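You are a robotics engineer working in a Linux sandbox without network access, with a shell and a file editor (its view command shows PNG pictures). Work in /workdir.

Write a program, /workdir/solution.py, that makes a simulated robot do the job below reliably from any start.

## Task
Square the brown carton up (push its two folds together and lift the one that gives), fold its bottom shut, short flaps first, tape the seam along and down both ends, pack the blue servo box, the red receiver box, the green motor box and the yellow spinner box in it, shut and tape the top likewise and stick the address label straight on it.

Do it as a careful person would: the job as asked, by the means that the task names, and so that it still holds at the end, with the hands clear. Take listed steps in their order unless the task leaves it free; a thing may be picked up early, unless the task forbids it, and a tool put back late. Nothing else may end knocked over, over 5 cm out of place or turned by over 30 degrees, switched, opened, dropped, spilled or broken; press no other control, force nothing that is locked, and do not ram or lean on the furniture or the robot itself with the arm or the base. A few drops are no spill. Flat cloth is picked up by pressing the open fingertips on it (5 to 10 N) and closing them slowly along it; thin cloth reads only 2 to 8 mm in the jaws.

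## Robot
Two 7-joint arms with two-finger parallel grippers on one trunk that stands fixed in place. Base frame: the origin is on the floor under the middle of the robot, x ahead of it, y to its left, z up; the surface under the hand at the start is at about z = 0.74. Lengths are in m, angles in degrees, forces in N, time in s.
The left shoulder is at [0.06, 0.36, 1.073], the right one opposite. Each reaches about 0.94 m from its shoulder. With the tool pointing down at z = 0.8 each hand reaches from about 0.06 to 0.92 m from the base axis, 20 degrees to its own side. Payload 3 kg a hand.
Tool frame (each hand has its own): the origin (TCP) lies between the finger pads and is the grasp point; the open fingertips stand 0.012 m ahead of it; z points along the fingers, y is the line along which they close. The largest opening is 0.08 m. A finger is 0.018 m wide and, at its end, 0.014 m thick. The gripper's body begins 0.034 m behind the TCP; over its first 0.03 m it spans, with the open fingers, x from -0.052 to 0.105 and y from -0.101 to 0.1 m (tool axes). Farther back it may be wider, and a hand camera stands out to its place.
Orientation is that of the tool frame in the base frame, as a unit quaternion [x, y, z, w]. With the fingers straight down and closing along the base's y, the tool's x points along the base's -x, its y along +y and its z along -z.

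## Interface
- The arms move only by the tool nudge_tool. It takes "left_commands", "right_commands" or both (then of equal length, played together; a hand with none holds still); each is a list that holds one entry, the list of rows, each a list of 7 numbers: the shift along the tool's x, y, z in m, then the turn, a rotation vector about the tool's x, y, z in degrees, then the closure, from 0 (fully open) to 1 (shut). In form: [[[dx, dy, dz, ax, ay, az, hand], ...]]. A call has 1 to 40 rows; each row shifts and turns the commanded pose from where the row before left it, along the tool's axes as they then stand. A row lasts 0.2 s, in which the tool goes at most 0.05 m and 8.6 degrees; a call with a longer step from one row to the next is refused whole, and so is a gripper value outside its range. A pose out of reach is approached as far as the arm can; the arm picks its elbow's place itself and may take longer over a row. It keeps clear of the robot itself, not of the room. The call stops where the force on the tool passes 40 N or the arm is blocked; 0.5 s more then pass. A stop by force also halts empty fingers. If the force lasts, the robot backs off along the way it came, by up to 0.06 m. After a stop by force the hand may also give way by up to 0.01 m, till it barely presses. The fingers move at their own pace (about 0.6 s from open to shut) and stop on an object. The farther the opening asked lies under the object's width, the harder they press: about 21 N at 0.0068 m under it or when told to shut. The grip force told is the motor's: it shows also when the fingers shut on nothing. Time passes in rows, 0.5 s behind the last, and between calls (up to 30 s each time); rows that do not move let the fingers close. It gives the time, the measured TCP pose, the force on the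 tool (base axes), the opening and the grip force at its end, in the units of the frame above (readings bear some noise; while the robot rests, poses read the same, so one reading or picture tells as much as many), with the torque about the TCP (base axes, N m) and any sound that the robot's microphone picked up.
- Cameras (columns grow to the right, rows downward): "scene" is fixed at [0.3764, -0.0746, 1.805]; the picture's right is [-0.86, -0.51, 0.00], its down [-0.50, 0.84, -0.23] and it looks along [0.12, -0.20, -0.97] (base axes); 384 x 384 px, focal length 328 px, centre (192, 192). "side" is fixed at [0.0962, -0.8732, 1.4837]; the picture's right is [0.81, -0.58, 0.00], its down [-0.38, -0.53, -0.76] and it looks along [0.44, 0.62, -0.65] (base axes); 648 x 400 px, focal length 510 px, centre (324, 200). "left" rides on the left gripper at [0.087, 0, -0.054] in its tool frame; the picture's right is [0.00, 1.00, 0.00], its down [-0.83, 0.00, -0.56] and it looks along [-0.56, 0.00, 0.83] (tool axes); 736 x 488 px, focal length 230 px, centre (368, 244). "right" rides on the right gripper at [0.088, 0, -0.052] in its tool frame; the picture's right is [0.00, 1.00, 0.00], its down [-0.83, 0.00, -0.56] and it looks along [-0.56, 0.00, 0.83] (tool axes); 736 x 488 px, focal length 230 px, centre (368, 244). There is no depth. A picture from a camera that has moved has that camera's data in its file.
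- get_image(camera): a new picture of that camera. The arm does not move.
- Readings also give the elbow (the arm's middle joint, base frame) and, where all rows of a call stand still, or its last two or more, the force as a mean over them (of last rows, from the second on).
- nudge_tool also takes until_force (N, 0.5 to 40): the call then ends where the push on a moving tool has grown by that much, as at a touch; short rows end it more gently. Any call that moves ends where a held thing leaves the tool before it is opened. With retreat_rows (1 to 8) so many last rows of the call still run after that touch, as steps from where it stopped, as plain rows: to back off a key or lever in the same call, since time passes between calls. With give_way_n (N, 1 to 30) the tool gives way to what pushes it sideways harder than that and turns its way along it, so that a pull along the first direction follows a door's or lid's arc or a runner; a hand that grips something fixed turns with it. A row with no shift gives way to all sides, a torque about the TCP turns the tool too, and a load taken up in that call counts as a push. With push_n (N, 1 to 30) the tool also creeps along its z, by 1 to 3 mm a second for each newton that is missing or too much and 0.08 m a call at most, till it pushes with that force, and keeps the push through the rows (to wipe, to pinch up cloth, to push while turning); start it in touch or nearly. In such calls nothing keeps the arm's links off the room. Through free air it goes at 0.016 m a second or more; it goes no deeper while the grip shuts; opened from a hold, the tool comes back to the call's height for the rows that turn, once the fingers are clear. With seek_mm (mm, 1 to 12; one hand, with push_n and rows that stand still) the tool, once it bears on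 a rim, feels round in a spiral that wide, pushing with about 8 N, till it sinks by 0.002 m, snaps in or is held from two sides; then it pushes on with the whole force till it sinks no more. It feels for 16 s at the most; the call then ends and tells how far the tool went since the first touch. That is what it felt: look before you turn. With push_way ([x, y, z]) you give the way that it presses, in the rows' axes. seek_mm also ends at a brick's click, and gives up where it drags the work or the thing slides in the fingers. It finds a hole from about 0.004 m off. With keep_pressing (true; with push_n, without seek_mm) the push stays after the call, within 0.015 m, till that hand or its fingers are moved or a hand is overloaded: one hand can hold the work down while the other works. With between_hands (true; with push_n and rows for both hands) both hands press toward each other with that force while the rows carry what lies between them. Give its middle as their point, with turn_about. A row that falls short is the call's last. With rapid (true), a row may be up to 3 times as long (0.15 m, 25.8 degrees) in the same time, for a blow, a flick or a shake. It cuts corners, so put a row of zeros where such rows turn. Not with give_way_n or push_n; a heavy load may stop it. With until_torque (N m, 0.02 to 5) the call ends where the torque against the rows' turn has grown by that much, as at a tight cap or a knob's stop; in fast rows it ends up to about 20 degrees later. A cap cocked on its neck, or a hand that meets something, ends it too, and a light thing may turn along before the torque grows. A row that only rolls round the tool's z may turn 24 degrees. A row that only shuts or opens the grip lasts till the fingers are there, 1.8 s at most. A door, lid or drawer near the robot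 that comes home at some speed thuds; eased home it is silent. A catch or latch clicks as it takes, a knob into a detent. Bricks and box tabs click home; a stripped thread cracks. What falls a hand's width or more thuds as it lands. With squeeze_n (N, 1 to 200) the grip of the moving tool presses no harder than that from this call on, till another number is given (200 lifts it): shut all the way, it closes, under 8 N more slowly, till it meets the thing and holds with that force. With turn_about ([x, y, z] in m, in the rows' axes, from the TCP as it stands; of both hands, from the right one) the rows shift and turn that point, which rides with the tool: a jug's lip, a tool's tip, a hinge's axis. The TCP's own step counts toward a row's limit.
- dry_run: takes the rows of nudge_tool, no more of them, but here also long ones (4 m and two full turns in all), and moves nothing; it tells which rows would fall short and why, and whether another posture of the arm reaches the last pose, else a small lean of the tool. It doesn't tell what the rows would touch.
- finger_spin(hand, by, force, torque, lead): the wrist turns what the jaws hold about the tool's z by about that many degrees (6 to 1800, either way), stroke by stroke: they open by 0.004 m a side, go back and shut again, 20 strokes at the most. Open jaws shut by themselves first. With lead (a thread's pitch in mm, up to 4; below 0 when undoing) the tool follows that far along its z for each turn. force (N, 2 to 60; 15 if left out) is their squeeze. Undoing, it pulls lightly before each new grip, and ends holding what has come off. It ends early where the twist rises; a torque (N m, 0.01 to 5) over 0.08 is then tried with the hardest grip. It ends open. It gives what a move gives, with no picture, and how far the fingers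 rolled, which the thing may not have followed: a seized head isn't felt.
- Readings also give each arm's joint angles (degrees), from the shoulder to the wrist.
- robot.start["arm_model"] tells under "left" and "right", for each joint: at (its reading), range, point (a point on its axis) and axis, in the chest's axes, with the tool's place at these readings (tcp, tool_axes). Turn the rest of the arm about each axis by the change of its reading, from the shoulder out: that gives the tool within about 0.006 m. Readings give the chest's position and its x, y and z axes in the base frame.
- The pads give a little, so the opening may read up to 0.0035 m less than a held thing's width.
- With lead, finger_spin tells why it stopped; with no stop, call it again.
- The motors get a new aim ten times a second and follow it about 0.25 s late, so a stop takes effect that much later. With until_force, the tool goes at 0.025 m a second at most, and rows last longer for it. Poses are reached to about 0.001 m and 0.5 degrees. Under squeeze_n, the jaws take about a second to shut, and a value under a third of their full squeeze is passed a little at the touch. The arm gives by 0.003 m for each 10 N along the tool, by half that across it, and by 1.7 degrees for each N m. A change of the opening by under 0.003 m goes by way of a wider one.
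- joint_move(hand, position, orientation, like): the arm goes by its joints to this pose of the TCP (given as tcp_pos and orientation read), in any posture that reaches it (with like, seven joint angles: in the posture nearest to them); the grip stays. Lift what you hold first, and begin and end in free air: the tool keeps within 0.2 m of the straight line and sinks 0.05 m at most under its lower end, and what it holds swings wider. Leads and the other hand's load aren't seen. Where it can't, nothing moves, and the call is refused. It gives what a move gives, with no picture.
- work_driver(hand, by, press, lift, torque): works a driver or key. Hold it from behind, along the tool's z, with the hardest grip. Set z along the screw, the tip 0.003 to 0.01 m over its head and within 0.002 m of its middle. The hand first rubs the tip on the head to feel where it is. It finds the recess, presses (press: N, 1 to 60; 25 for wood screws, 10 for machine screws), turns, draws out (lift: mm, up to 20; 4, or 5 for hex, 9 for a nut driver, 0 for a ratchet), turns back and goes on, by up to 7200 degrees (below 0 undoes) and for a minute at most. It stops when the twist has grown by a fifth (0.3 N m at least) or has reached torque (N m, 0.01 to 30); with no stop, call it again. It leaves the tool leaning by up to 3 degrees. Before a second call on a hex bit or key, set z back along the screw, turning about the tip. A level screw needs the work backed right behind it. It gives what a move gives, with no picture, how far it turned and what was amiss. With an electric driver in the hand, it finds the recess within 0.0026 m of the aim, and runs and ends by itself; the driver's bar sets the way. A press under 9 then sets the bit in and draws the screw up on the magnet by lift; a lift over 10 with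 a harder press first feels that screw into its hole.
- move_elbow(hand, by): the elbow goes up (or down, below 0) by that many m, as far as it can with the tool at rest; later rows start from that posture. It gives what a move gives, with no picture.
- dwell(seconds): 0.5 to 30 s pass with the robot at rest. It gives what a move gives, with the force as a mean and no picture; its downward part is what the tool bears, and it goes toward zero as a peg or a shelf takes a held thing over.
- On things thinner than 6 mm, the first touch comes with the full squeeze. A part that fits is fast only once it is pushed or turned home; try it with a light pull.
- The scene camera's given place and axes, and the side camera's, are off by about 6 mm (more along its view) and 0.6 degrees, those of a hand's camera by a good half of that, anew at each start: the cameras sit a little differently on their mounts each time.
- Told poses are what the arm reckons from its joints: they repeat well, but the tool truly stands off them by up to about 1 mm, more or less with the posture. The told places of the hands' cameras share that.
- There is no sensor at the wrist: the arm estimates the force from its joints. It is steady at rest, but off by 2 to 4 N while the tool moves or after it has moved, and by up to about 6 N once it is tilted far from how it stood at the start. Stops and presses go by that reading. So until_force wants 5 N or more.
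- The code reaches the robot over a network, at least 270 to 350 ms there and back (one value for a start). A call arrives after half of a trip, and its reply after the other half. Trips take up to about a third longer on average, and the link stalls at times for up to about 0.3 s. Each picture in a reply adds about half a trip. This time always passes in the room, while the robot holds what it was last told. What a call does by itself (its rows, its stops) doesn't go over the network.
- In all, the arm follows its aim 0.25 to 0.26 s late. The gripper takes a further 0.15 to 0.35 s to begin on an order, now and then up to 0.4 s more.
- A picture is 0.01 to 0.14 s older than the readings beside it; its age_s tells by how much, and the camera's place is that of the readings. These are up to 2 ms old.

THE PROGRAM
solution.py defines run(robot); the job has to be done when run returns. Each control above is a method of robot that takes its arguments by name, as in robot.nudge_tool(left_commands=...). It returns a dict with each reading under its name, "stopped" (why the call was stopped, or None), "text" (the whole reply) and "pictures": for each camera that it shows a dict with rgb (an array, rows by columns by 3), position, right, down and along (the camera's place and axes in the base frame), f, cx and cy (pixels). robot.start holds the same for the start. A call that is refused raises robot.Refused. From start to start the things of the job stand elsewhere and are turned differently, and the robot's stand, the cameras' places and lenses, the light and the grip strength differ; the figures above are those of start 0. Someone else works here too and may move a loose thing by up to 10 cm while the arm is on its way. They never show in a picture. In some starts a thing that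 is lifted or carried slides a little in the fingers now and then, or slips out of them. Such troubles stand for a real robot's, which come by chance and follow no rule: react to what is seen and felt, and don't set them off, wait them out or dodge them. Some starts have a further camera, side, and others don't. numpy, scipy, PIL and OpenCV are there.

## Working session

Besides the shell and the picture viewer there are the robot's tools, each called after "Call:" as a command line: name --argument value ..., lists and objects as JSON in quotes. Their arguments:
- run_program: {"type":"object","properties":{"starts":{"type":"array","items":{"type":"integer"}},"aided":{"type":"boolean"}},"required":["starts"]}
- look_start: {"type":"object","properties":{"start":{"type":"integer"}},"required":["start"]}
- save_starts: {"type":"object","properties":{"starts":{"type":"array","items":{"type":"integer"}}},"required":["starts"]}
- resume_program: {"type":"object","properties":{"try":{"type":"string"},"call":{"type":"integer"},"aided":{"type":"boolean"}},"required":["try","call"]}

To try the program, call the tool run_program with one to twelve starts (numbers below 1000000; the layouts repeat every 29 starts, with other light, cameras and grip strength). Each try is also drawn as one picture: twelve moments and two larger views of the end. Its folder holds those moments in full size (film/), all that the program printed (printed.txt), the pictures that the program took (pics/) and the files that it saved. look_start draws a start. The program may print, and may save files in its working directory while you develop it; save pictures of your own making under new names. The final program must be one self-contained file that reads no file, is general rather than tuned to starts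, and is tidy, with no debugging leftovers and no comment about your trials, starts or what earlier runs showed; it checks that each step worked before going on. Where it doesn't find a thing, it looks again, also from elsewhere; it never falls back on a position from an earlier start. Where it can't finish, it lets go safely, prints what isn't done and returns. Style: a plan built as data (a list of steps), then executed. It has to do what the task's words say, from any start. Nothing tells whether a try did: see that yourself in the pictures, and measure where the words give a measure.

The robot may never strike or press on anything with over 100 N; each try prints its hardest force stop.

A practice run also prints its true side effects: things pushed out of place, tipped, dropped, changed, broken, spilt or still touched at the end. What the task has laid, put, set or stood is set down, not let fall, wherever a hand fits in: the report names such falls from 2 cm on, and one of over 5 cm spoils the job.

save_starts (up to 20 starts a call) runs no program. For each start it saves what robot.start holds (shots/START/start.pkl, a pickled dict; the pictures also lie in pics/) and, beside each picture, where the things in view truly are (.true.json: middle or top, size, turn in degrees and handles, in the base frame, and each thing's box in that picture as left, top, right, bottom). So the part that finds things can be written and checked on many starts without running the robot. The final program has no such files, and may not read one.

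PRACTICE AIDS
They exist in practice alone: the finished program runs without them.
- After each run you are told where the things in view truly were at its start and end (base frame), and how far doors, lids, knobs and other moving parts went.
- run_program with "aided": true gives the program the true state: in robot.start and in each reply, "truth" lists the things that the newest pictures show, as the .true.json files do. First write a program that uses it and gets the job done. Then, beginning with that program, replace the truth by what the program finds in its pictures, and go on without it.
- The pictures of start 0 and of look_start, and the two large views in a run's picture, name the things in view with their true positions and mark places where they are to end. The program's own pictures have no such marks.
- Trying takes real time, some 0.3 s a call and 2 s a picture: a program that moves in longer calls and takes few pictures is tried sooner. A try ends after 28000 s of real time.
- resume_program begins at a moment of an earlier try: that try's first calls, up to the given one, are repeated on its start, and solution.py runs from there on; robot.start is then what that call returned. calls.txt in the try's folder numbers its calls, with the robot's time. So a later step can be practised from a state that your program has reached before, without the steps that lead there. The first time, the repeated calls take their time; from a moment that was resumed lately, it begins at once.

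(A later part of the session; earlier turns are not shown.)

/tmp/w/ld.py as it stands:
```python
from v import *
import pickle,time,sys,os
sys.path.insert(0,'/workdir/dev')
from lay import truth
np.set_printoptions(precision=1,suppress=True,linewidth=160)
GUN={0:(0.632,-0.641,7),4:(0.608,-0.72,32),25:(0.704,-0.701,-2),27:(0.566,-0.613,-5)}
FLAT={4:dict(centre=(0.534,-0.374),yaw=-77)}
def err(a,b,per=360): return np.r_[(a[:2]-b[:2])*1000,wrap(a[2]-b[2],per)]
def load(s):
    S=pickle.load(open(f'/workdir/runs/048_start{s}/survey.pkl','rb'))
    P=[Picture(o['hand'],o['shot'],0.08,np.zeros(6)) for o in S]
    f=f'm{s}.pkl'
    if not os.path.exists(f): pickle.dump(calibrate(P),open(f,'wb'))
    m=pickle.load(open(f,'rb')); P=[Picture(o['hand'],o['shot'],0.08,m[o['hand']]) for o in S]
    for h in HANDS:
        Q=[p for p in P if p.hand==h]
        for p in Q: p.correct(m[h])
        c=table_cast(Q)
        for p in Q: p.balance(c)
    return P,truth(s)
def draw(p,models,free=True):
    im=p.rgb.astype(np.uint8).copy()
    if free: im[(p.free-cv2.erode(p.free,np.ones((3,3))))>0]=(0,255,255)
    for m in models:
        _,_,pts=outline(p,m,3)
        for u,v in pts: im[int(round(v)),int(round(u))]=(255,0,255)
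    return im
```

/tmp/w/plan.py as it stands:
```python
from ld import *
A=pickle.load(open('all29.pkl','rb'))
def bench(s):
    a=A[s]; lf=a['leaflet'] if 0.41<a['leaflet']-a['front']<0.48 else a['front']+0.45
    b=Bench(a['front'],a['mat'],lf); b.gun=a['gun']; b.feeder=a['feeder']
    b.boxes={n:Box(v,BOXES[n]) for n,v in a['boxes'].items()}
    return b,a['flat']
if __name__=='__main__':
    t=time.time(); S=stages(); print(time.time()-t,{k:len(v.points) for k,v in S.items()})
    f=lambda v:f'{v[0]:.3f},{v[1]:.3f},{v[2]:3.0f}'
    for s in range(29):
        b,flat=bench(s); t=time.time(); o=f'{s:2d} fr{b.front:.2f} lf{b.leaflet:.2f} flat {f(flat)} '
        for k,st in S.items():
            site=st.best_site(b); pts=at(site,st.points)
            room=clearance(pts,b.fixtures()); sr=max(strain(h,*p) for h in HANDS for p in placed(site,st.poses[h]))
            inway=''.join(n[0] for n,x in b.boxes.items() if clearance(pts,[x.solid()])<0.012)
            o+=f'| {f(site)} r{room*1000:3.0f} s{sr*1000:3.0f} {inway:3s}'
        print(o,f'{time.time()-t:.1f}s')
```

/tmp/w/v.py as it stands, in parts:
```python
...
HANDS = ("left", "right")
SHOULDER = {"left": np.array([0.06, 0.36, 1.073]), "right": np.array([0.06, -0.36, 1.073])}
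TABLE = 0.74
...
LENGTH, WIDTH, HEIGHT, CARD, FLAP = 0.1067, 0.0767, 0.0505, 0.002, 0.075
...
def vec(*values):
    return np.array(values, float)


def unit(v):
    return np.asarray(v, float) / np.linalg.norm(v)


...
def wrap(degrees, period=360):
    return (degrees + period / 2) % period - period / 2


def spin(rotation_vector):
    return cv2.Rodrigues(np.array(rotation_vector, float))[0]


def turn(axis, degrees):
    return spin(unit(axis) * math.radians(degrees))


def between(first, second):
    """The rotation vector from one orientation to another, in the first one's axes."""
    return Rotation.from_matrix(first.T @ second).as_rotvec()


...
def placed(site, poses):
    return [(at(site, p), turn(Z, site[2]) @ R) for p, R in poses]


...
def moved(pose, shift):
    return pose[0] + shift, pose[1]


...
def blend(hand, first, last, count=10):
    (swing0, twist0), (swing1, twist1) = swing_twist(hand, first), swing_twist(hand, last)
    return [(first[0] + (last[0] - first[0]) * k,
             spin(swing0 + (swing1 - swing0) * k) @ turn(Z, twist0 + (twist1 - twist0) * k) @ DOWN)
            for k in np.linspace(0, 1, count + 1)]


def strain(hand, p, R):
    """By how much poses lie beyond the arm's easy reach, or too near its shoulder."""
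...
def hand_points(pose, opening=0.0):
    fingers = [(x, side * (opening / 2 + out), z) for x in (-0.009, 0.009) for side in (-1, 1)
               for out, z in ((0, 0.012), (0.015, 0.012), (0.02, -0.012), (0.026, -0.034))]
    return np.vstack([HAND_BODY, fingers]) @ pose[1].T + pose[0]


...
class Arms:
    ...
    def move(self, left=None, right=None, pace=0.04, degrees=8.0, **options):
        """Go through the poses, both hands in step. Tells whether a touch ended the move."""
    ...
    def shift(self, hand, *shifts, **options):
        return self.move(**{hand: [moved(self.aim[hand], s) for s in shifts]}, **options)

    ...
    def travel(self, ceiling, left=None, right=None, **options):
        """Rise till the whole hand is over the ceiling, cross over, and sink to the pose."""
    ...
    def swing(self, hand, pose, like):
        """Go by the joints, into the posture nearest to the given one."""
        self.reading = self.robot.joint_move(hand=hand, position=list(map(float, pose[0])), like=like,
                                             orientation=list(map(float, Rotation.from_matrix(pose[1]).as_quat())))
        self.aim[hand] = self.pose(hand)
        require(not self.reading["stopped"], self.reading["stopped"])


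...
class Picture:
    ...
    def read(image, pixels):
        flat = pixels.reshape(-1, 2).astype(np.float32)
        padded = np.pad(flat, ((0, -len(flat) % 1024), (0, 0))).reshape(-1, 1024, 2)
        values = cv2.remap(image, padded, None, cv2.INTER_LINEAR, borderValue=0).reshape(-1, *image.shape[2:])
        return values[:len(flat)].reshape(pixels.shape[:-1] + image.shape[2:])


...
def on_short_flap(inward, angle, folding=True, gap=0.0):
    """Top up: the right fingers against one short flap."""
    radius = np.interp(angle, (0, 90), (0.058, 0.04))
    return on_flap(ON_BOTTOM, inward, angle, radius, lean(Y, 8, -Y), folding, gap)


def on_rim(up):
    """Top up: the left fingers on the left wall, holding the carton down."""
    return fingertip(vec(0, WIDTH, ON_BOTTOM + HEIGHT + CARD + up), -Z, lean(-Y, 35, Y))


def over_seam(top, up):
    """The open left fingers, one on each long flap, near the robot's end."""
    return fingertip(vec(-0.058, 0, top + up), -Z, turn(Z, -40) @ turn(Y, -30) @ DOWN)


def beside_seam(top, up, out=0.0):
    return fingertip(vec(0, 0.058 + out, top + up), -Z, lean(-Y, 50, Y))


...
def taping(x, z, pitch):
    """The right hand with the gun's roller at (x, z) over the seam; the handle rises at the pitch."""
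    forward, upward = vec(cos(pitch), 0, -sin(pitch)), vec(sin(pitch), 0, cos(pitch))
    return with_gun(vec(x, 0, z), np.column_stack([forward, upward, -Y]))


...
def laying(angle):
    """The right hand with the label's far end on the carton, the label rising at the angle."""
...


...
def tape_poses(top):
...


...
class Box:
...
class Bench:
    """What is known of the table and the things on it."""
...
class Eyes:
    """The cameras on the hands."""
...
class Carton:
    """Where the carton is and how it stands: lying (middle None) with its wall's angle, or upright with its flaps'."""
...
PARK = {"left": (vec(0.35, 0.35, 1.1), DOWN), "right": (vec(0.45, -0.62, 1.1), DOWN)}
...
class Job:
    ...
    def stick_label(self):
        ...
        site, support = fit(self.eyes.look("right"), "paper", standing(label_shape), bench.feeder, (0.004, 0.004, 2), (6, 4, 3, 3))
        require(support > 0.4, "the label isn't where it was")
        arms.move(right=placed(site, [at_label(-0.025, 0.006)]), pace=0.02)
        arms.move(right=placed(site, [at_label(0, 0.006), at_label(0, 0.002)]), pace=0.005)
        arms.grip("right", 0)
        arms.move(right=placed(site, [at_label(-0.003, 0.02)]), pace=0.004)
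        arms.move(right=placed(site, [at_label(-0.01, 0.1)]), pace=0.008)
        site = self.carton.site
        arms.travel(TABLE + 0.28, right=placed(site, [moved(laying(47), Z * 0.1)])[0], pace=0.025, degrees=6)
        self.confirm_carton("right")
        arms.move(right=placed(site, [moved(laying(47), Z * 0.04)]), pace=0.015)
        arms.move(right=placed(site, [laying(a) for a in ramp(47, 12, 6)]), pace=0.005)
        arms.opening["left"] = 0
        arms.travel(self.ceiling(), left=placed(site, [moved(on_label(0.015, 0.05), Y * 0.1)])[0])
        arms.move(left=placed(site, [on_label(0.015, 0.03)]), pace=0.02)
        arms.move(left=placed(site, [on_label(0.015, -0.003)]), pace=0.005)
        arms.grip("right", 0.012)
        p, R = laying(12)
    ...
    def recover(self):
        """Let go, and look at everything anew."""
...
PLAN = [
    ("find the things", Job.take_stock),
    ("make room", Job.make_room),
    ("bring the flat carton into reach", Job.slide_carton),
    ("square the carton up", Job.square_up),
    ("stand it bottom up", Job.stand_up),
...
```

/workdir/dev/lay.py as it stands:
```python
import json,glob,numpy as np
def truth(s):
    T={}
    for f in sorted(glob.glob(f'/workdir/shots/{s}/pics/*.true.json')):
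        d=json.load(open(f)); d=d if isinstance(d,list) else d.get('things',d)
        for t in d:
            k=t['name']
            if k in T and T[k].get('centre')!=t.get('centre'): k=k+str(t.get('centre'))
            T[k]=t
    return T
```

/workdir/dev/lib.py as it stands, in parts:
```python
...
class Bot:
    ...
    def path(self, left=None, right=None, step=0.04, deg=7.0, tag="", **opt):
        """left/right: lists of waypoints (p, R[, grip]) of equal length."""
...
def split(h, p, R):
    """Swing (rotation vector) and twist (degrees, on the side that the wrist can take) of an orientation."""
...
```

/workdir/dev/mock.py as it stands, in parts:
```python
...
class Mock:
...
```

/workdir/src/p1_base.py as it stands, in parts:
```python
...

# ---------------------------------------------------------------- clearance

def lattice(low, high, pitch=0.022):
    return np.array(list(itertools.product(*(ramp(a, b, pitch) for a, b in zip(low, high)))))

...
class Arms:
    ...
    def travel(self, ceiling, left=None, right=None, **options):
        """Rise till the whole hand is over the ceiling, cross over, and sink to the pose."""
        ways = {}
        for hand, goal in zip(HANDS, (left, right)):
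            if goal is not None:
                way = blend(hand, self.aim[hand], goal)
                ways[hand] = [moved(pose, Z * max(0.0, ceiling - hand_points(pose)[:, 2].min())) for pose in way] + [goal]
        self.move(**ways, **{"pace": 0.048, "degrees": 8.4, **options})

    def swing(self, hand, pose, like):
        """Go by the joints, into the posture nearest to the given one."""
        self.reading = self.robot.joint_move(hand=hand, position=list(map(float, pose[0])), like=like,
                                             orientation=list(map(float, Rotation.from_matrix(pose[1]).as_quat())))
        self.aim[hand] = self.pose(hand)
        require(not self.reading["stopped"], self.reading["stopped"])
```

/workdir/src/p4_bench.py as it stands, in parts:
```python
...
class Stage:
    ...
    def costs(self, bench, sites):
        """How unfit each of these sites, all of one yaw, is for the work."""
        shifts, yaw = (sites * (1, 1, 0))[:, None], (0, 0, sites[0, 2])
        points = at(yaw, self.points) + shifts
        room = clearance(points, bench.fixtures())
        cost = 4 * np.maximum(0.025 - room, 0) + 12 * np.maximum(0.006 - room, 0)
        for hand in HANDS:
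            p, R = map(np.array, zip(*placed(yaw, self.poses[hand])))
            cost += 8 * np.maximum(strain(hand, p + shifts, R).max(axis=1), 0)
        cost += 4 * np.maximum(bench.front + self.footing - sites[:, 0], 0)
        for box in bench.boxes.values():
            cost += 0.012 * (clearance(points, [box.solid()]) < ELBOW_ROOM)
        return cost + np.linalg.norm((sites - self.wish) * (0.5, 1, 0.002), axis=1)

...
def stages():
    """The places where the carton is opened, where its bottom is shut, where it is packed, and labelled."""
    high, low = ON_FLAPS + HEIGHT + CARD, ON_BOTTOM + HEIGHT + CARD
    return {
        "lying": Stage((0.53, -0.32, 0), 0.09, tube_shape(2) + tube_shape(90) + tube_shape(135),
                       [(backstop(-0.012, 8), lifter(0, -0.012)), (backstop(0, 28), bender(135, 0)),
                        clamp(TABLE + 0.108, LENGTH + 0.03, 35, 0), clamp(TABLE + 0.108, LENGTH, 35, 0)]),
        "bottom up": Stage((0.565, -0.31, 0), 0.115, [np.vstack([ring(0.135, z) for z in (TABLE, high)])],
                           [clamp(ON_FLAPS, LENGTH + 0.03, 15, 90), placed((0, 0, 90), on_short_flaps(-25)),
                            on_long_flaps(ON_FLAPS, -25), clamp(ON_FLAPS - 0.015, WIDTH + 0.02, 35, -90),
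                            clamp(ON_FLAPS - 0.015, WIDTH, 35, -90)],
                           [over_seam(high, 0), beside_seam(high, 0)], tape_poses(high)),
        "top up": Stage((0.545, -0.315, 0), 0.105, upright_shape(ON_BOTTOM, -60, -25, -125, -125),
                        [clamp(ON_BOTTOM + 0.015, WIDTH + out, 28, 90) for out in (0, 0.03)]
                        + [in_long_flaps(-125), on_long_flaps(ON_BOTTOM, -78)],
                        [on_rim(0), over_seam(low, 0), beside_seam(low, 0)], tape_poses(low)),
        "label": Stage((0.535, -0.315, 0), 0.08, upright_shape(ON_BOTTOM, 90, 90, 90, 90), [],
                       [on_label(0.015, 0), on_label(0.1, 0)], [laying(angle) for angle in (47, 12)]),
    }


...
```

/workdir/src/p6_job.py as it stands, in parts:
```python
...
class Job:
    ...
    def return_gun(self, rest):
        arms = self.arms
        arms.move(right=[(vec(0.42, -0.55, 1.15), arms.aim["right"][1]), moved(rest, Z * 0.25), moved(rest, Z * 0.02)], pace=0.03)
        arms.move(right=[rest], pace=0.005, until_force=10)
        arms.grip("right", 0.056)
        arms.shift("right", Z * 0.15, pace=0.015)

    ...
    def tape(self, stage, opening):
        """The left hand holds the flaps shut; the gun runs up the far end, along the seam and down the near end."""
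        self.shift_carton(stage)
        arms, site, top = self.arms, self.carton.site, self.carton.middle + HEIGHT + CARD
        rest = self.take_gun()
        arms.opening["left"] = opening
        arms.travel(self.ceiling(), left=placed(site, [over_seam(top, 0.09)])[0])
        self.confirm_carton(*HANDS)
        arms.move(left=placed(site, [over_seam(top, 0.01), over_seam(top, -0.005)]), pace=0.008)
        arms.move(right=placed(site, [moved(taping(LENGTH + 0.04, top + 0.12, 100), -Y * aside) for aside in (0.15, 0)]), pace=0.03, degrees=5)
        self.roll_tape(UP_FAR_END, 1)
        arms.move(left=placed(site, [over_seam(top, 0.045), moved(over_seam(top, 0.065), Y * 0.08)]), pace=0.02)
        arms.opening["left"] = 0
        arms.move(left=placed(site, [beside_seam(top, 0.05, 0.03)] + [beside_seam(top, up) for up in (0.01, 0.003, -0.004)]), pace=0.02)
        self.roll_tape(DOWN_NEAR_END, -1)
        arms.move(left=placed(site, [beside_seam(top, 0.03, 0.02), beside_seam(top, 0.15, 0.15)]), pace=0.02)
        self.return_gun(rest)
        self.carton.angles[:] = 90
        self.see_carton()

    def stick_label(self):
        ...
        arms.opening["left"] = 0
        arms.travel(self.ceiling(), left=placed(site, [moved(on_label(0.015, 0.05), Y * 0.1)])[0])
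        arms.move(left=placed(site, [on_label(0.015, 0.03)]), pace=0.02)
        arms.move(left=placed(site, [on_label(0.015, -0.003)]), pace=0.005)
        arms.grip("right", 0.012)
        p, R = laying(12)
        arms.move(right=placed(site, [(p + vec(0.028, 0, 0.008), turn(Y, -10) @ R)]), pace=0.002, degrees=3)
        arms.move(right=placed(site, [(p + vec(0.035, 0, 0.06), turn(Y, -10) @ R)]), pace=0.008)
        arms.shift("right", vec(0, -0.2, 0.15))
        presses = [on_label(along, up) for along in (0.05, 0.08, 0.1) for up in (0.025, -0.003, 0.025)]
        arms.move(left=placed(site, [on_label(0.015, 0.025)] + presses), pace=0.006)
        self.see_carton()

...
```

```bash
cd /workdir/src; ls; cat > p7_run.py <<'E'
ATTEMPTS = 4


def attempt(job, name, step, *arguments):
    """Do one step, anew if it fails. Tells whether it got done."""
    for count in range(ATTEMPTS):
        try:
            if count:
                job.recover()
            step(job, *arguments)
            return True
        except (Trouble, job.arms.robot.Refused) as trouble:
            print(f"While trying to {name}: {trouble}")
    return False


def run(robot):
    job = Job(robot)
    for index, entry in enumerate(PLAN):
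        if not attempt(job, *entry):
            print("Not done: " + "; ".join(name for name, *_ in PLAN[index:]))
            return
    print("The carton is packed, taped and labelled.")
E
cat > ../dev/wrap.py <<'E'


# ================================================================ development wrapper
import pickle, sys, os, time, json
CONF = json.loads('@CONF@')
LOG = open('log.txt', 'w', buffering=1)
def log(*a): print(*a, file=LOG)
def mm(v, k=1000, d=0): return ",".join(f"{x*k:.{d}f}" for x in v)
def thing(T, name): return next((t for t in T or [] if t['name'] == name), None)

def brief(T):
    s = ''
    for t in sorted(T or [], key=lambda t: t['name']):
        n = t['name']
        if n == 'brown carton': s += f"C[{mm(t['centre'])} y{t['yaw']:.0f} t{t['tilt']}] "
        elif n.startswith('brown carton') and 'now' in t:
            w = n.split()[2:]; s += w[0][0].upper() + w[1][0] + f"={t['now']:.0f} "
        elif 'centre' in t and (n.endswith(' box') or 'gun' in n or 'label' in n):
            s += f"{'gun' if 'gun' in n else n[:3]}[{mm(t['centre'])} y{t.get('yaw', 0):.0f} t{t.get('tilt')}] "
    return s

class Spy:
    def __init__(self, robot):
        self.robot, self.start, self.Refused, self.n, self.truth, self.last = robot, robot.start, robot.Refused, 0, robot.start.get('truth'), robot.start
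        self.shots, self.peak = [], 0
    def __getattr__(self, name):
        def call(**k):
            self.n += 1
            r = getattr(self.robot, name)(**k)
            self.truth = r.get('truth', self.truth)
            who = next((f.f_code.co_name + ':' + str(f.f_lineno) for f in frames() if isinstance(f.f_locals.get('self'), Job) and f.f_code.co_name not in ('reach', 'carry', 'roll_tape')), '')
            s = f"[{self.n}] {name[:5]} {who}"
            if name == 'get_image':
                self.shots.append(dict(n=self.n, hand=k['camera'], shot=r['pictures'][k['camera']], who=who, truth=r.get('truth'), reading={a: b for a, b in self.last.items() if a not in ('pictures', 'truth', 'arm_model', 'text')}))
            elif 'clock' in r:
                self.last = r
                s += f" t{r['clock']:.0f}"
                for h in HANDS:
                    if name != 'nudge_tool' or h + '_commands' in k:
                        s += f" |{h[0].upper()} {mm(r[h+'_tcp_pos'])} F{mm(r[h+'_contact_force'],1)} w{r[h+'_width']*1000:.1f} q{mm(r[h+'_joint angles'],1)}"
                    self.peak = max(self.peak, np.linalg.norm(r[h + '_contact_force']))
                if r['stopped']: s += ' STOP ' + str(r['stopped'])
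                s += ''.join(' <' + l + '>' for l in r['text'].split('\n') if 'heard' in l or 'out of reach' in l)
            log(s)
            if r.get('truth'): log('      T', brief(r['truth']))
            return r
        return call

def frames():
    f = sys._getframe(1)
    while f: yield f; f = f.f_back

def true_carton(T, like):
    f = thing(T, 'brown carton')
    if not f: return None
    if like.middle is None:
        w = thing(T, 'brown carton left wall') or thing(T, 'brown carton right wall')
        b = thing(T, 'brown carton back wall')
        angle = w['now'] if w and 'left' in w['name'] else 180 - b['now'] if b else like.angles[0]
        return Carton((*f['centre'][:2], wrap(f['yaw'] + 90)), None, [angle])
    other = thing(T, 'brown carton back wall') or thing(T, 'brown carton inside')
    if not other: return None
    a = turn(Z, f['yaw']) @ Y
    c = (vec(*f['centre']) + other['centre']) / 2 if 'centre' in other else vec(*f['centre']) + a * np.sign(a @ (vec(*other['top']) - f['centre'])) * WIDTH
    site = vec(c[0], c[1], like.site[2] + wrap(f['yaw'] - like.site[2], 180))
    angles = like.angles.copy()
    for t in T:
        if t['name'].startswith('brown carton') and t['name'].endswith('flap') and t['pivot'][2] > c[2]:
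            d = turn(Z, site[2]).T @ (vec(*t['pivot']) - c)
            angles[int(d[0] > 0) if abs(d[0]) > abs(d[1]) else 2 + int(d[1] > 0)] = t['now']
    return Carton(site, like.middle, angles)

def dump_state(job):
    b = job.bench
    return dict(n=job.arms.robot.n, opening=job.arms.opening, aim=job.arms.aim, mounts=job.eyes.mounts, casts=job.eyes.casts,
                carton=job.carton and dict(vars(job.carton)), bench=b and {**vars(b), 'boxes': {k: dict(vars(v)) for k, v in b.boxes.items()}},
                rest={k: v for k, v in vars(job).items() if k not in ('arms', 'eyes', 'stages', 'bench', 'carton')})

def load_state(job, S):
    job.arms.robot.n = S['n']; job.arms.opening, job.arms.aim = S['opening'], S['aim']
    job.eyes.mounts, job.eyes.casts = S['mounts'], S['casts']
    if S['carton']: job.carton = Carton(**S['carton'])
    if S['bench']:
        job.bench = Bench(0, 0, 0); vars(job.bench).update(S['bench']); job.bench.boxes = {k: Box(**v) for k, v in S['bench']['boxes'].items()}
    vars(job).update(S['rest'])

_see, _stock, _seek, _fit = Job.see_carton, Job.take_stock, Carton.seek, fit
def seek(self, *a, **k):
    c, q = _seek(self, *a, **k); log(f"   SEEK {mm(c.site[:2])} y{c.site[2]:.1f} a{mm(c.angles,1)} q{q:.2f}"); return c, q
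def fit(*a, **k):
    v, q = _fit(*a, **k)
    if isinstance(sys._getframe(1).f_locals.get('self'), Job): log(f"   FIT {a[1]} {mm(v[:2])} {mm(v[2:],1,1)} q{q:.2f} from {mm(a[3][:2])} {mm(a[3][2:],1,1)}")
    return v, q
def see(job):
    spy, before = job.arms.robot, job.carton
    belief = dict(site=before.site.copy(), middle=before.middle, angles=before.angles.copy())
    try: c = _see(job)
    except Trouble as e:
        if not (CONF.get('override') and 'found' in str(e)): raise
        c = before
    t = true_carton(spy.truth, c)
    spy.shots[-1]['belief'] = belief; spy.shots[-1]['true'] = t and dict(vars(t))
    if t:
        e = c.site - t.site; bad = np.abs(e * (1, 1, 0.0015)).max() > 0.003 or np.abs(c.angles - t.angles).max() > 12
        log(f"   SEE err {mm(e[:2],1000,1)} y{e[2]:.1f} angles {mm(c.angles,1)} true {mm(t.angles,1)} at {mm(t.site[:2])} y{t.site[2]:.1f}" + (' BAD' if bad else ''))
        if bad and CONF.get('override'): job.carton = t
    return job.carton
def stock(job):
    _stock(job); b = job.bench
    log(f"   STOCK front {b.front:.3f} mat {b.mat:.3f} leaflet {b.leaflet:.3f} carton {np.round(job.carton.site,3)} gun {np.round(b.gun,3)} feeder {np.round(b.feeder,3)}", {k: np.round(v.site, 3).tolist() for k, v in b.boxes.items()})
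Job.see_carton, Job.take_stock, Carton.seek = see, stock, seek
PLAN[0] = (PLAN[0][0], stock)
ATTEMPTS = CONF.get('attempts', ATTEMPTS)

def run(robot):
    spy = Spy(robot); job = Job(spy); first = 0
    if CONF.get('resume'):
        first = CONF['step']; load_state(job, pickle.load(open(f"/workdir/runs/{CONF['resume']}/state{first}.pkl", 'rb')))
    _print = print
    try:
        for index, entry in list(enumerate(PLAN))[first:CONF.get('last', 99) + 1]:
            pickle.dump(dump_state(job), open(f'state{index}.pkl', 'wb'))
            log(f"==== {index} {entry[0]} after call {spy.n} cpu {time.process_time():.0f}"); spy.peak = 0
            ok = attempt(job, *entry)
            log(f"   peak {spy.peak:.0f} sites", {k: np.round(v, 3).tolist() for k, v in job.sites.items()} if index == 1 else '')
            if not ok:
                print('FAILED at', index, 'call', spy.n); break
        else:
            pickle.dump(dump_state(job), open(f'state{index + 1}.pkl', 'wb')); print('END call', spy.n)
    finally:
        for s in spy.shots:
            ok, png = cv2.imencode('.png', np.asarray(s['shot']['rgb'], np.uint8), [cv2.IMWRITE_PNG_COMPRESSION, 1]); s['shot'] = {**s['shot'], 'rgb': png}
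        pickle.dump(dict(shots=spy.shots, mounts=job.eyes.mounts, casts=job.eyes.casts), open('shots.pkl', 'wb'))
E
cat > ../dev/build.py <<'E'
#!/usr/bin/env python3
"""build.py final | build.py [key=value ...]"""
import sys, glob, json, py_compile, re
src = ''.join(open(f).read() for f in sorted(glob.glob('/workdir/src/p*.py')))
open('/tmp/w/v.py', 'w').write(src)
if sys.argv[1:] != ['final']:
    conf = {k: (int(v) if v.isdigit() else v) for k, v in (a.split('=') for a in sys.argv[1:])}
    src += open('/workdir/dev/wrap.py').read().replace('@CONF@', json.dumps(conf))
    if 'resume' in conf:
        print([l for l in open(f"/workdir/runs/{conf['resume']}/log.txt") if l.startswith(f"==== {conf['step']} ")])
open('/workdir/solution.py', 'w').write(src); py_compile.compile('/workdir/solution.py', doraise=True)
E
chmod +x ../dev/build.py
python3 - <<'E'
def sub(f,a,b):
    s=open(f).read(); assert a in s,(f,a); open(f,'w').write(s.replace(a,b))
sub('p6_job.py','''        arms.move(right=[(vec(*site[:2], 1.08), arms.aim["right"][1])], pace=0.02)
        arms.swing("right", placed(site, [moved(laying(47), Z * 0.14)])[0], [0, 40, 0, 90, 0, 110, 90])
''','''        arms.travel(TABLE + 0.28, right=placed(site, [moved(laying(47), Z * 0.1)])[0], pace=0.025, degrees=6)
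''')
E
../dev/build.py override=1 attempts=1; cd /tmp/w; cat > mk.py <<'E'
# the whole plan on the mock, with vision stubbed out
import sys,os,pickle,numpy as np
sys.path.insert(0,'/workdir/dev')
import v as S
from mock import Mock
import plan
class J(S.Job):
    def take_stock(self):
        self.bench,flat=plan.bench(self.s); self.carton=S.Carton(flat,None,[2])
    def see_carton(self): return self.carton
    def confirm_carton(self,*h): pass
S.fit=lambda pictures,kind,model,guess,*a,**k:(S.vec(*guess),1.0)
S.Eyes.look=lambda self,*h:[]
real=S.require
S.require=lambda c,m: None if 'gripped' in str(m) else real(c,m)
for s in map(int,sys.argv[1:]):
    m=Mock(s); j=J(m); j.s=s; out=''
    for name,step,*a in S.PLAN:
        before={n:b.site.copy() for n,b in j.bench.boxes.items()} if j.bench else {}
        getattr(j,step.__name__)(*a)
        if name=='make room':
            f=lambda v:f'{v[0]:.2f},{v[1]:.2f},{v[2]:.0f}'
            out+=' '.join(f(v) for v in j.sites.values())+' | '+' '.join(f'{n[0]}:{f(before[n])}>{f(b.site)}' for n,b in j.bench.boxes.items() if np.abs(before[n]-b.site).max()>0)
    worst={h:max(S.strain(h,*t[h]) for t in m.trace) for h in S.HANDS}
    print(s,f"t{m.r['clock']:.0f}",'strain',{h:round(w*1000) for h,w in worst.items()},out,flush=True)
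E
time python3 mk.py $(seq 0 28)
```

```text
p1_base.py
p2_vision.py
p3_poses.py
p4_bench.py
p5_eyes.py
p6_job.py
0 t681 strain {'left': -26, 'right': 80} 0.51,-0.33,-10 0.56,-0.31,0 0.55,-0.32,0 | g:0.43,-0.12,-125>0.71,-0.01,-180
1 t661 strain {'left': -32, 'right': 70} 0.47,-0.30,-5 0.56,-0.31,0 0.54,-0.32,0 | 
2 t692 strain {'left': -26, 'right': 69} 0.51,-0.31,0 0.56,-0.32,0 0.55,-0.32,0 | r:0.42,-0.16,101>0.72,-0.04,-180 g:0.53,-0.15,-72>0.74,-0.64,-90
3 t740 strain {'left': -32, 'right': 62} 0.53,-0.32,0 0.51,-0.32,5 0.50,-0.34,0 | b:0.56,-0.12,-90>0.66,-0.06,-90 g:0.56,-0.22,-92>0.39,-0.06,-90 y:0.68,-0.26,176>0.39,-0.69,-180
4 t721 strain {'left': -17, 'right': 110} 0.53,-0.32,0 0.56,-0.31,0 0.54,-0.33,0 | r:0.48,-0.19,-135>0.39,-0.07,-180 g:0.59,-0.21,124>0.41,-0.67,-270 y:0.55,-0.11,-78>0.45,-0.07,0
5 t698 strain {'left': -32, 'right': 80} 0.55,-0.28,-10 0.57,-0.31,0 0.57,-0.32,0 | b:0.59,-0.01,16>0.68,0.03,0
6 t676 strain {'left': -26, 'right': 60} 0.49,-0.32,-5 0.56,-0.31,0 0.55,-0.32,0 | y:0.67,-0.09,-110>0.65,-0.03,-90
7 t683 strain {'left': -20, 'right': 121} 0.56,-0.32,-5 0.57,-0.31,0 0.57,-0.32,0 | 
8 t704 strain {'left': -24, 'right': 105} 0.47,-0.35,4 0.56,-0.31,0 0.55,-0.32,0 | b:0.62,-0.16,106>0.74,-0.06,-180 r:0.45,-0.15,-100>0.40,-0.02,-90
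9 t677 strain {'left': -26, 'right': 84} 0.50,-0.31,0 0.56,-0.31,0 0.55,-0.32,0 | g:0.69,-0.12,-50>0.80,-0.20,0
10 t660 strain {'left': -32, 'right': 69} 0.49,-0.30,-10 0.56,-0.31,0 0.54,-0.32,0 | 
11 t720 strain {'left': -20, 'right': 128} 0.54,-0.32,0 0.56,-0.31,0 0.56,-0.32,0 | b:0.59,-0.17,-84>0.80,-0.24,-180 r:0.50,-0.16,11>0.49,-0.75,0 g:0.68,-0.18,129>0.81,-0.64,-270
12 t769 strain {'left': -22, 'right': 117} 0.55,-0.33,0 0.56,-0.31,0 0.56,-0.32,5 | b:0.57,-0.09,75>0.71,-0.09,90 r:0.50,-0.12,1>0.80,-0.07,-180 g:0.59,-0.18,-123>0.81,-0.63,0 y:0.53,-0.27,75>0.49,-0.74,-270
13 t692 strain {'left': -36, 'right': 80} 0.46,-0.32,-5 0.55,-0.32,0 0.52,-0.33,0 | b:0.47,-0.10,26>0.53,0.04,0 g:0.55,-0.09,3>0.60,0.04,0
14 t682 strain {'left': -38, 'right': 58} 0.51,-0.31,0 0.56,-0.31,0 0.53,-0.32,0 | g:0.55,-0.09,64>0.66,-0.04,90
15 t682 strain {'left': -49, 'right': 49} 0.46,-0.30,10 0.54,-0.31,5 0.50,-0.32,5 | g:0.66,-0.07,156>0.66,-0.08,180
16 t702 strain {'left': -20, 'right': 84} 0.54,-0.30,-10 0.56,-0.31,0 0.56,-0.32,0 | b:0.59,-0.11,-112>0.49,0.03,-90 y:0.50,-0.13,19>0.49,-0.05,0
17 t739 strain {'left': -24, 'right': 71} 0.53,-0.32,0 0.56,-0.31,0 0.53,-0.32,0 | b:0.44,-0.16,12>0.65,-0.04,0 g:0.62,-0.14,84>0.74,-0.04,0 y:0.53,-0.08,177>0.39,-0.66,-180
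18 t677 strain {'left': -32, 'right': 61} 0.47,-0.31,-5 0.56,-0.31,0 0.54,-0.32,0 | y:0.49,-0.04,-47>0.50,0.03,-90
19 t712 strain {'left': -20, 'right': 92} 0.54,-0.32,0 0.56,-0.31,0 0.56,-0.32,0 | r:0.52,-0.05,58>0.75,-0.11,90 g:0.79,-0.01,-60>0.80,-0.02,-90
20 t675 strain {'left': -26, 'right': 81} 0.51,-0.31,-5 0.56,-0.31,0 0.55,-0.32,0 | r:0.58,-0.14,-155>0.45,-0.03,-180
21 t683 strain {'left': -26, 'right': 82} 0.51,-0.32,-10 0.56,-0.31,0 0.55,-0.32,0 | b:0.64,-0.10,-17>0.40,-0.01,0
22 t698 strain {'left': -32, 'right': 50} 0.44,-0.29,-10 0.57,-0.30,0 0.47,-0.33,5 | y:0.80,0.00,-84>0.64,-0.06,-90
23 t719 strain {'left': -32, 'right': 67} 0.45,-0.33,-10 0.56,-0.31,0 0.54,-0.32,0 | b:0.43,-0.11,-172>0.39,-0.05,-180 g:0.55,-0.13,85>0.47,0.02,-270 y:0.64,-0.14,-81>0.71,-0.02,-180
24 t685 strain {'left': -32, 'right': 61} 0.49,-0.31,0 0.56,-0.31,0 0.54,-0.32,0 | b:0.42,-0.13,16>0.71,0.02,0
25 t726 strain {'left': -20, 'right': 101} 0.54,-0.32,0 0.56,-0.31,0 0.56,-0.32,0 | b:0.56,-0.17,-17>0.66,-0.01,0 g:0.65,-0.10,180>0.49,0.04,-180 y:0.82,0.01,123>0.80,0.01,90
26 t701 strain {'left': -54, 'right': 71} 0.45,-0.29,5 0.54,-0.32,5 0.49,-0.30,10 | r:0.54,-0.09,-36>0.69,0.01,-90 g:0.45,-0.12,152>0.38,-0.64,-180
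27 t716 strain {'left': -65, 'right': 45} 0.45,-0.28,-10 0.52,-0.29,10 0.49,-0.32,5 | b:0.55,-0.11,169>0.58,-0.02,-180 r:0.78,0.01,6>0.75,0.03,-360 y:0.46,-0.04,-170>0.67,0.03,-180
28 t658 strain {'left': -20, 'right': 96} 0.54,-0.32,-5 0.56,-0.31,0 0.56,-0.32,0 | 
real	6m35.087s
user	5m58.727s
sys	0m32.772s
```

```bash
cd /tmp/w; python3 - <<'E'
s=open('mk.py').read()
s=s.replace("        getattr(j,step.__name__)(*a)\n","        n0=len(m.trace); getattr(j,step.__name__)(*a)\n        bad=[(S.strain(h,*t[h]),h,t[h]) for t in m.trace[n0:] for h in S.HANDS]\n        if bad and max(b[0] for b in bad)>0.002:\n            w,h,(p,R)=max(bad,key=lambda b:b[0]); print('    ',name,h,round(w*1000),np.round(p,2).tolist(),'z',np.round(R[:,2],1).tolist(),'rows',sum(b[0]>0.002 for b in bad))\n")
open('mk.py','w').write(s)
E
sed -i 's/^np.set_printoptions.*$/np.set_printoptions(precision=3,suppress=True,linewidth=160)/' ld.py; python3 mk.py 10 11 & python3 /tmp/w/mk.py 25 22; wait
```

```text
     tape the bottom right 69 [0.7, -0.54, 1.15] z [-0.4, 0.8, -0.4] rows 19
     tape the top right 44 [0.68, -0.54, 1.1] z [-0.4, 0.8, -0.4] rows 15
     stick the label on right 26 [0.64, -0.54, 1.08] z [-0.7, 0.0, -0.7] rows 53
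     clear the hands right 26 [0.64, -0.54, 1.08] z [-0.7, 0.0, -0.7] rows 2
10 t660 strain {'left': -32, 'right': 69} 0.49,-0.30,-10 0.56,-0.31,0 0.54,-0.32,0 | 
     make room right 9 [0.82, 0.01, 0.78] z [0.3, 0.1, -0.9] rows 5
     tape the bottom right 101 [0.73, -0.56, 1.14] z [-0.3, 0.8, -0.5] rows 23
     tape the top right 88 [0.72, -0.57, 1.09] z [-0.3, 0.8, -0.5] rows 21
     stick the label on right 45 [0.66, -0.54, 1.08] z [-0.7, 0.0, -0.7] rows 56
     clear the hands right 45 [0.66, -0.54, 1.08] z [-0.7, 0.0, -0.7] rows 3
25 t726 strain {'left': -20, 'right': 101} 0.54,-0.32,0 0.56,-0.31,0 0.56,-0.32,0 | b:0.56,-0.17,-17>0.66,-0.01,0 g:0.65,-0.10,180>0.49,0.04,-180 y:0.82,0.01,123>0.80,0.01,90
     tape the bottom right 128 [0.72, -0.6, 1.13] z [-0.4, 0.7, -0.5] rows 27
     pack the green motor box right 9 [0.81, -0.64, 0.78] z [0.0, -0.4, -0.9] rows 9
     pack the yellow spinner box right 13 [0.71, -0.09, 0.98] z [-0.4, 0.0, -0.9] rows 11
     tape the top right 115 [0.71, -0.6, 1.09] z [-0.4, 0.7, -0.5] rows 25
     stick the label on right 45 [0.66, -0.55, 1.08] z [-0.7, -0.0, -0.7] rows 56
     clear the hands right 45 [0.66, -0.55, 1.08] z [-0.7, -0.0, -0.7] rows 3
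11 t720 strain {'left': -20, 'right': 128} 0.54,-0.32,0 0.56,-0.31,0 0.56,-0.32,0 | b:0.59,-0.17,-84>0.80,-0.24,-180 r:0.50,-0.16,11>0.49,-0.75,0 g:0.68,-0.18,129>0.81,-0.64,-270
     make room right 11 [0.8, 0.0, 0.78] z [0.2, 0.1, -1.0] rows 10
     tape the bottom right 50 [0.72, -0.5, 1.17] z [-0.3, 0.9, -0.3] rows 17
     spread the top's short flaps right 32 [0.3, -0.34, 0.87] z [-0.0, 0.1, -1.0] rows 14
     fold the top's short flaps right 50 [0.29, -0.34, 0.88] z [-0.0, 0.1, -1.0] rows 15
     tape the top right 10 [0.22, -0.35, 1.06] z [-0.1, 1.0, 0.0] rows 16
     stick the label on right 26 [0.64, -0.55, 1.08] z [-0.7, 0.0, -0.7] rows 53
     clear the hands right 26 [0.64, -0.55, 1.08] z [-0.7, 0.0, -0.7] rows 2
22 t698 strain {'left': -32, 'right': 50} 0.44,-0.29,-10 0.57,-0.30,0 0.47,-0.33,5 | y:0.80,0.00,-84>0.64,-0.06,-90
```

```bash
cd /workdir/src; cat > /tmp/w/ed.py <<'E'
def sub(f,a,b):
    f=f if f.startswith('/') else '/workdir/src/'+[n for n in __import__('os').listdir('/workdir/src') if n.startswith(f)][0]
    s=open(f).read(); assert s.count(a)==1,(f,s.count(a),a); open(f,'w').write(s.replace(a,b))
E
cd /tmp/w; python3 - <<'E'
from ed import sub
sub('p1','''

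# ---------------------------------------------------------------- clearance
''','''

def within_reach(hand, pose):
    """The pose, drawn toward the shoulder as far as the arm needs."""
    back = unit((SHOULDER[hand] - pose[0] + 0.21 * pose[1][:, 2]) * (1, 1, 0))
    while 0 < strain(hand, *pose) > strain(hand, *moved(pose, back * 0.005)):
        pose = moved(pose, back * 0.005)
    return pose


# ---------------------------------------------------------------- clearance
''')
sub('p1','''                way = blend(hand, self.aim[hand], goal)
                ways[hand] = [moved(pose, Z * max(0.0, ceiling - hand_points(pose)[:, 2].min())) for pose in way] + [goal]
''','''                way = [moved(pose, Z * max(0.0, ceiling - hand_points(pose)[:, 2].min())) for pose in blend(hand, self.aim[hand], goal)]
                ways[hand] = way[:1] + [within_reach(hand, pose) for pose in way[1:-1]] + way[-1:] + [goal]
''')
sub('p1','''    def swing(''','''    def sweep(self, hand, goal, **options):
        """Go straight to the pose, but for a bow where the arm is too short."""
        (p, R), shares = self.aim[hand], np.arange(1, 10) / 10
        way = [within_reach(hand, (p + (goal[0] - p) * k, R @ spin(between(R, goal[1]) * k))) for k in shares]
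        self.move(**{hand: way + [goal]}, **options)

    def swing(''')
sub('p6','''        arms.move(right=placed(site, [moved(taping(LENGTH + 0.04, top + 0.12, 100), -Y * aside) for aside in (0.15, 0)]), pace=0.03, degrees=5)
''','''        arms.sweep("right", placed(site, [taping(LENGTH + 0.035, top + 0.11, 100)])[0], pace=0.03, degrees=5)
''')
sub('p6','''        arms.move(right=[(vec(0.42, -0.55, 1.15), arms.aim["right"][1]), moved(rest, Z * 0.25), moved(rest, Z * 0.02)], pace=0.03)
''','''        arms.sweep("right", (vec(0.42, -0.55, 1.15), arms.aim["right"][1]), pace=0.03)
        arms.sweep("right", moved(rest, Z * 0.25), pace=0.03, degrees=6)
        arms.move(right=[moved(rest, Z * 0.02)], pace=0.03)
''')
sub('p6','''        arms.shift("right", vec(0, -0.2, 0.15))
''','''        arms.travel(TABLE + 0.25, right=PARK["right"])
''')
sub('p4','''[on_rim(0), over_seam(low, 0), beside_seam(low, 0)], tape_poses(low)),''','''[on_rim(0), over_seam(low, 0), beside_seam(low, 0)], tape_poses(low) + [on_short_flap(X, -30)]),''')
sub('p4','4 * np.maximum(0.025 - room, 0)','3 * np.maximum(0.02 - room, 0)')
E
/workdir/dev/build.py override=1 attempts=1; python3 mk.py 10 11 & python3 /tmp/w/mk.py 27 22; wait
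```

```text
     stick the label on right 6 [0.65, -0.35, 1.04] z [-0.7, 0.0, -0.7] rows 1
10 t668 strain {'left': -26, 'right': 6} 0.50,-0.30,-10 0.56,-0.31,0 0.55,-0.32,0 | 
     make room right 15 [0.78, 0.01, 0.76] z [-0.0, 0.4, -0.9] rows 10
     pack the red receiver box right 7 [0.75, 0.03, 0.76] z [-0.1, 0.4, -0.9] rows 5
     fold the top's short flaps right 14 [0.33, -0.34, 0.88] z [-0.0, 0.1, -1.0] rows 5
     tape the top right 3 [0.26, -0.34, 1.06] z [0.0, 1.0, 0.0] rows 2
27 t727 strain {'left': -34, 'right': 15} 0.45,-0.29,-10 0.52,-0.31,5 0.51,-0.33,0 | b:0.55,-0.11,169>0.59,-0.00,-180 r:0.78,0.01,6>0.75,0.03,-360 y:0.46,-0.04,-170>0.40,-0.00,-180
     pack the green motor box right 9 [0.81, -0.64, 0.78] z [0.0, -0.4, -0.9] rows 9
     pack the yellow spinner box right 13 [0.71, -0.09, 0.98] z [-0.4, 0.0, -0.9] rows 11
     stick the label on right 15 [0.66, -0.35, 1.04] z [-0.7, 0.0, -0.7] rows 2
11 t728 strain {'left': -20, 'right': 15} 0.54,-0.32,0 0.56,-0.31,0 0.56,-0.32,0 | b:0.59,-0.17,-84>0.80,-0.24,-180 r:0.50,-0.16,11>0.49,-0.75,0 g:0.68,-0.18,129>0.81,-0.64,-270
     make room right 11 [0.8, 0.0, 0.78] z [0.2, 0.1, -1.0] rows 10
22 t695 strain {'left': -32, 'right': 11} 0.45,-0.29,-10 0.56,-0.31,0 0.54,-0.32,0 | y:0.80,0.00,-84>0.62,-0.05,-90
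```

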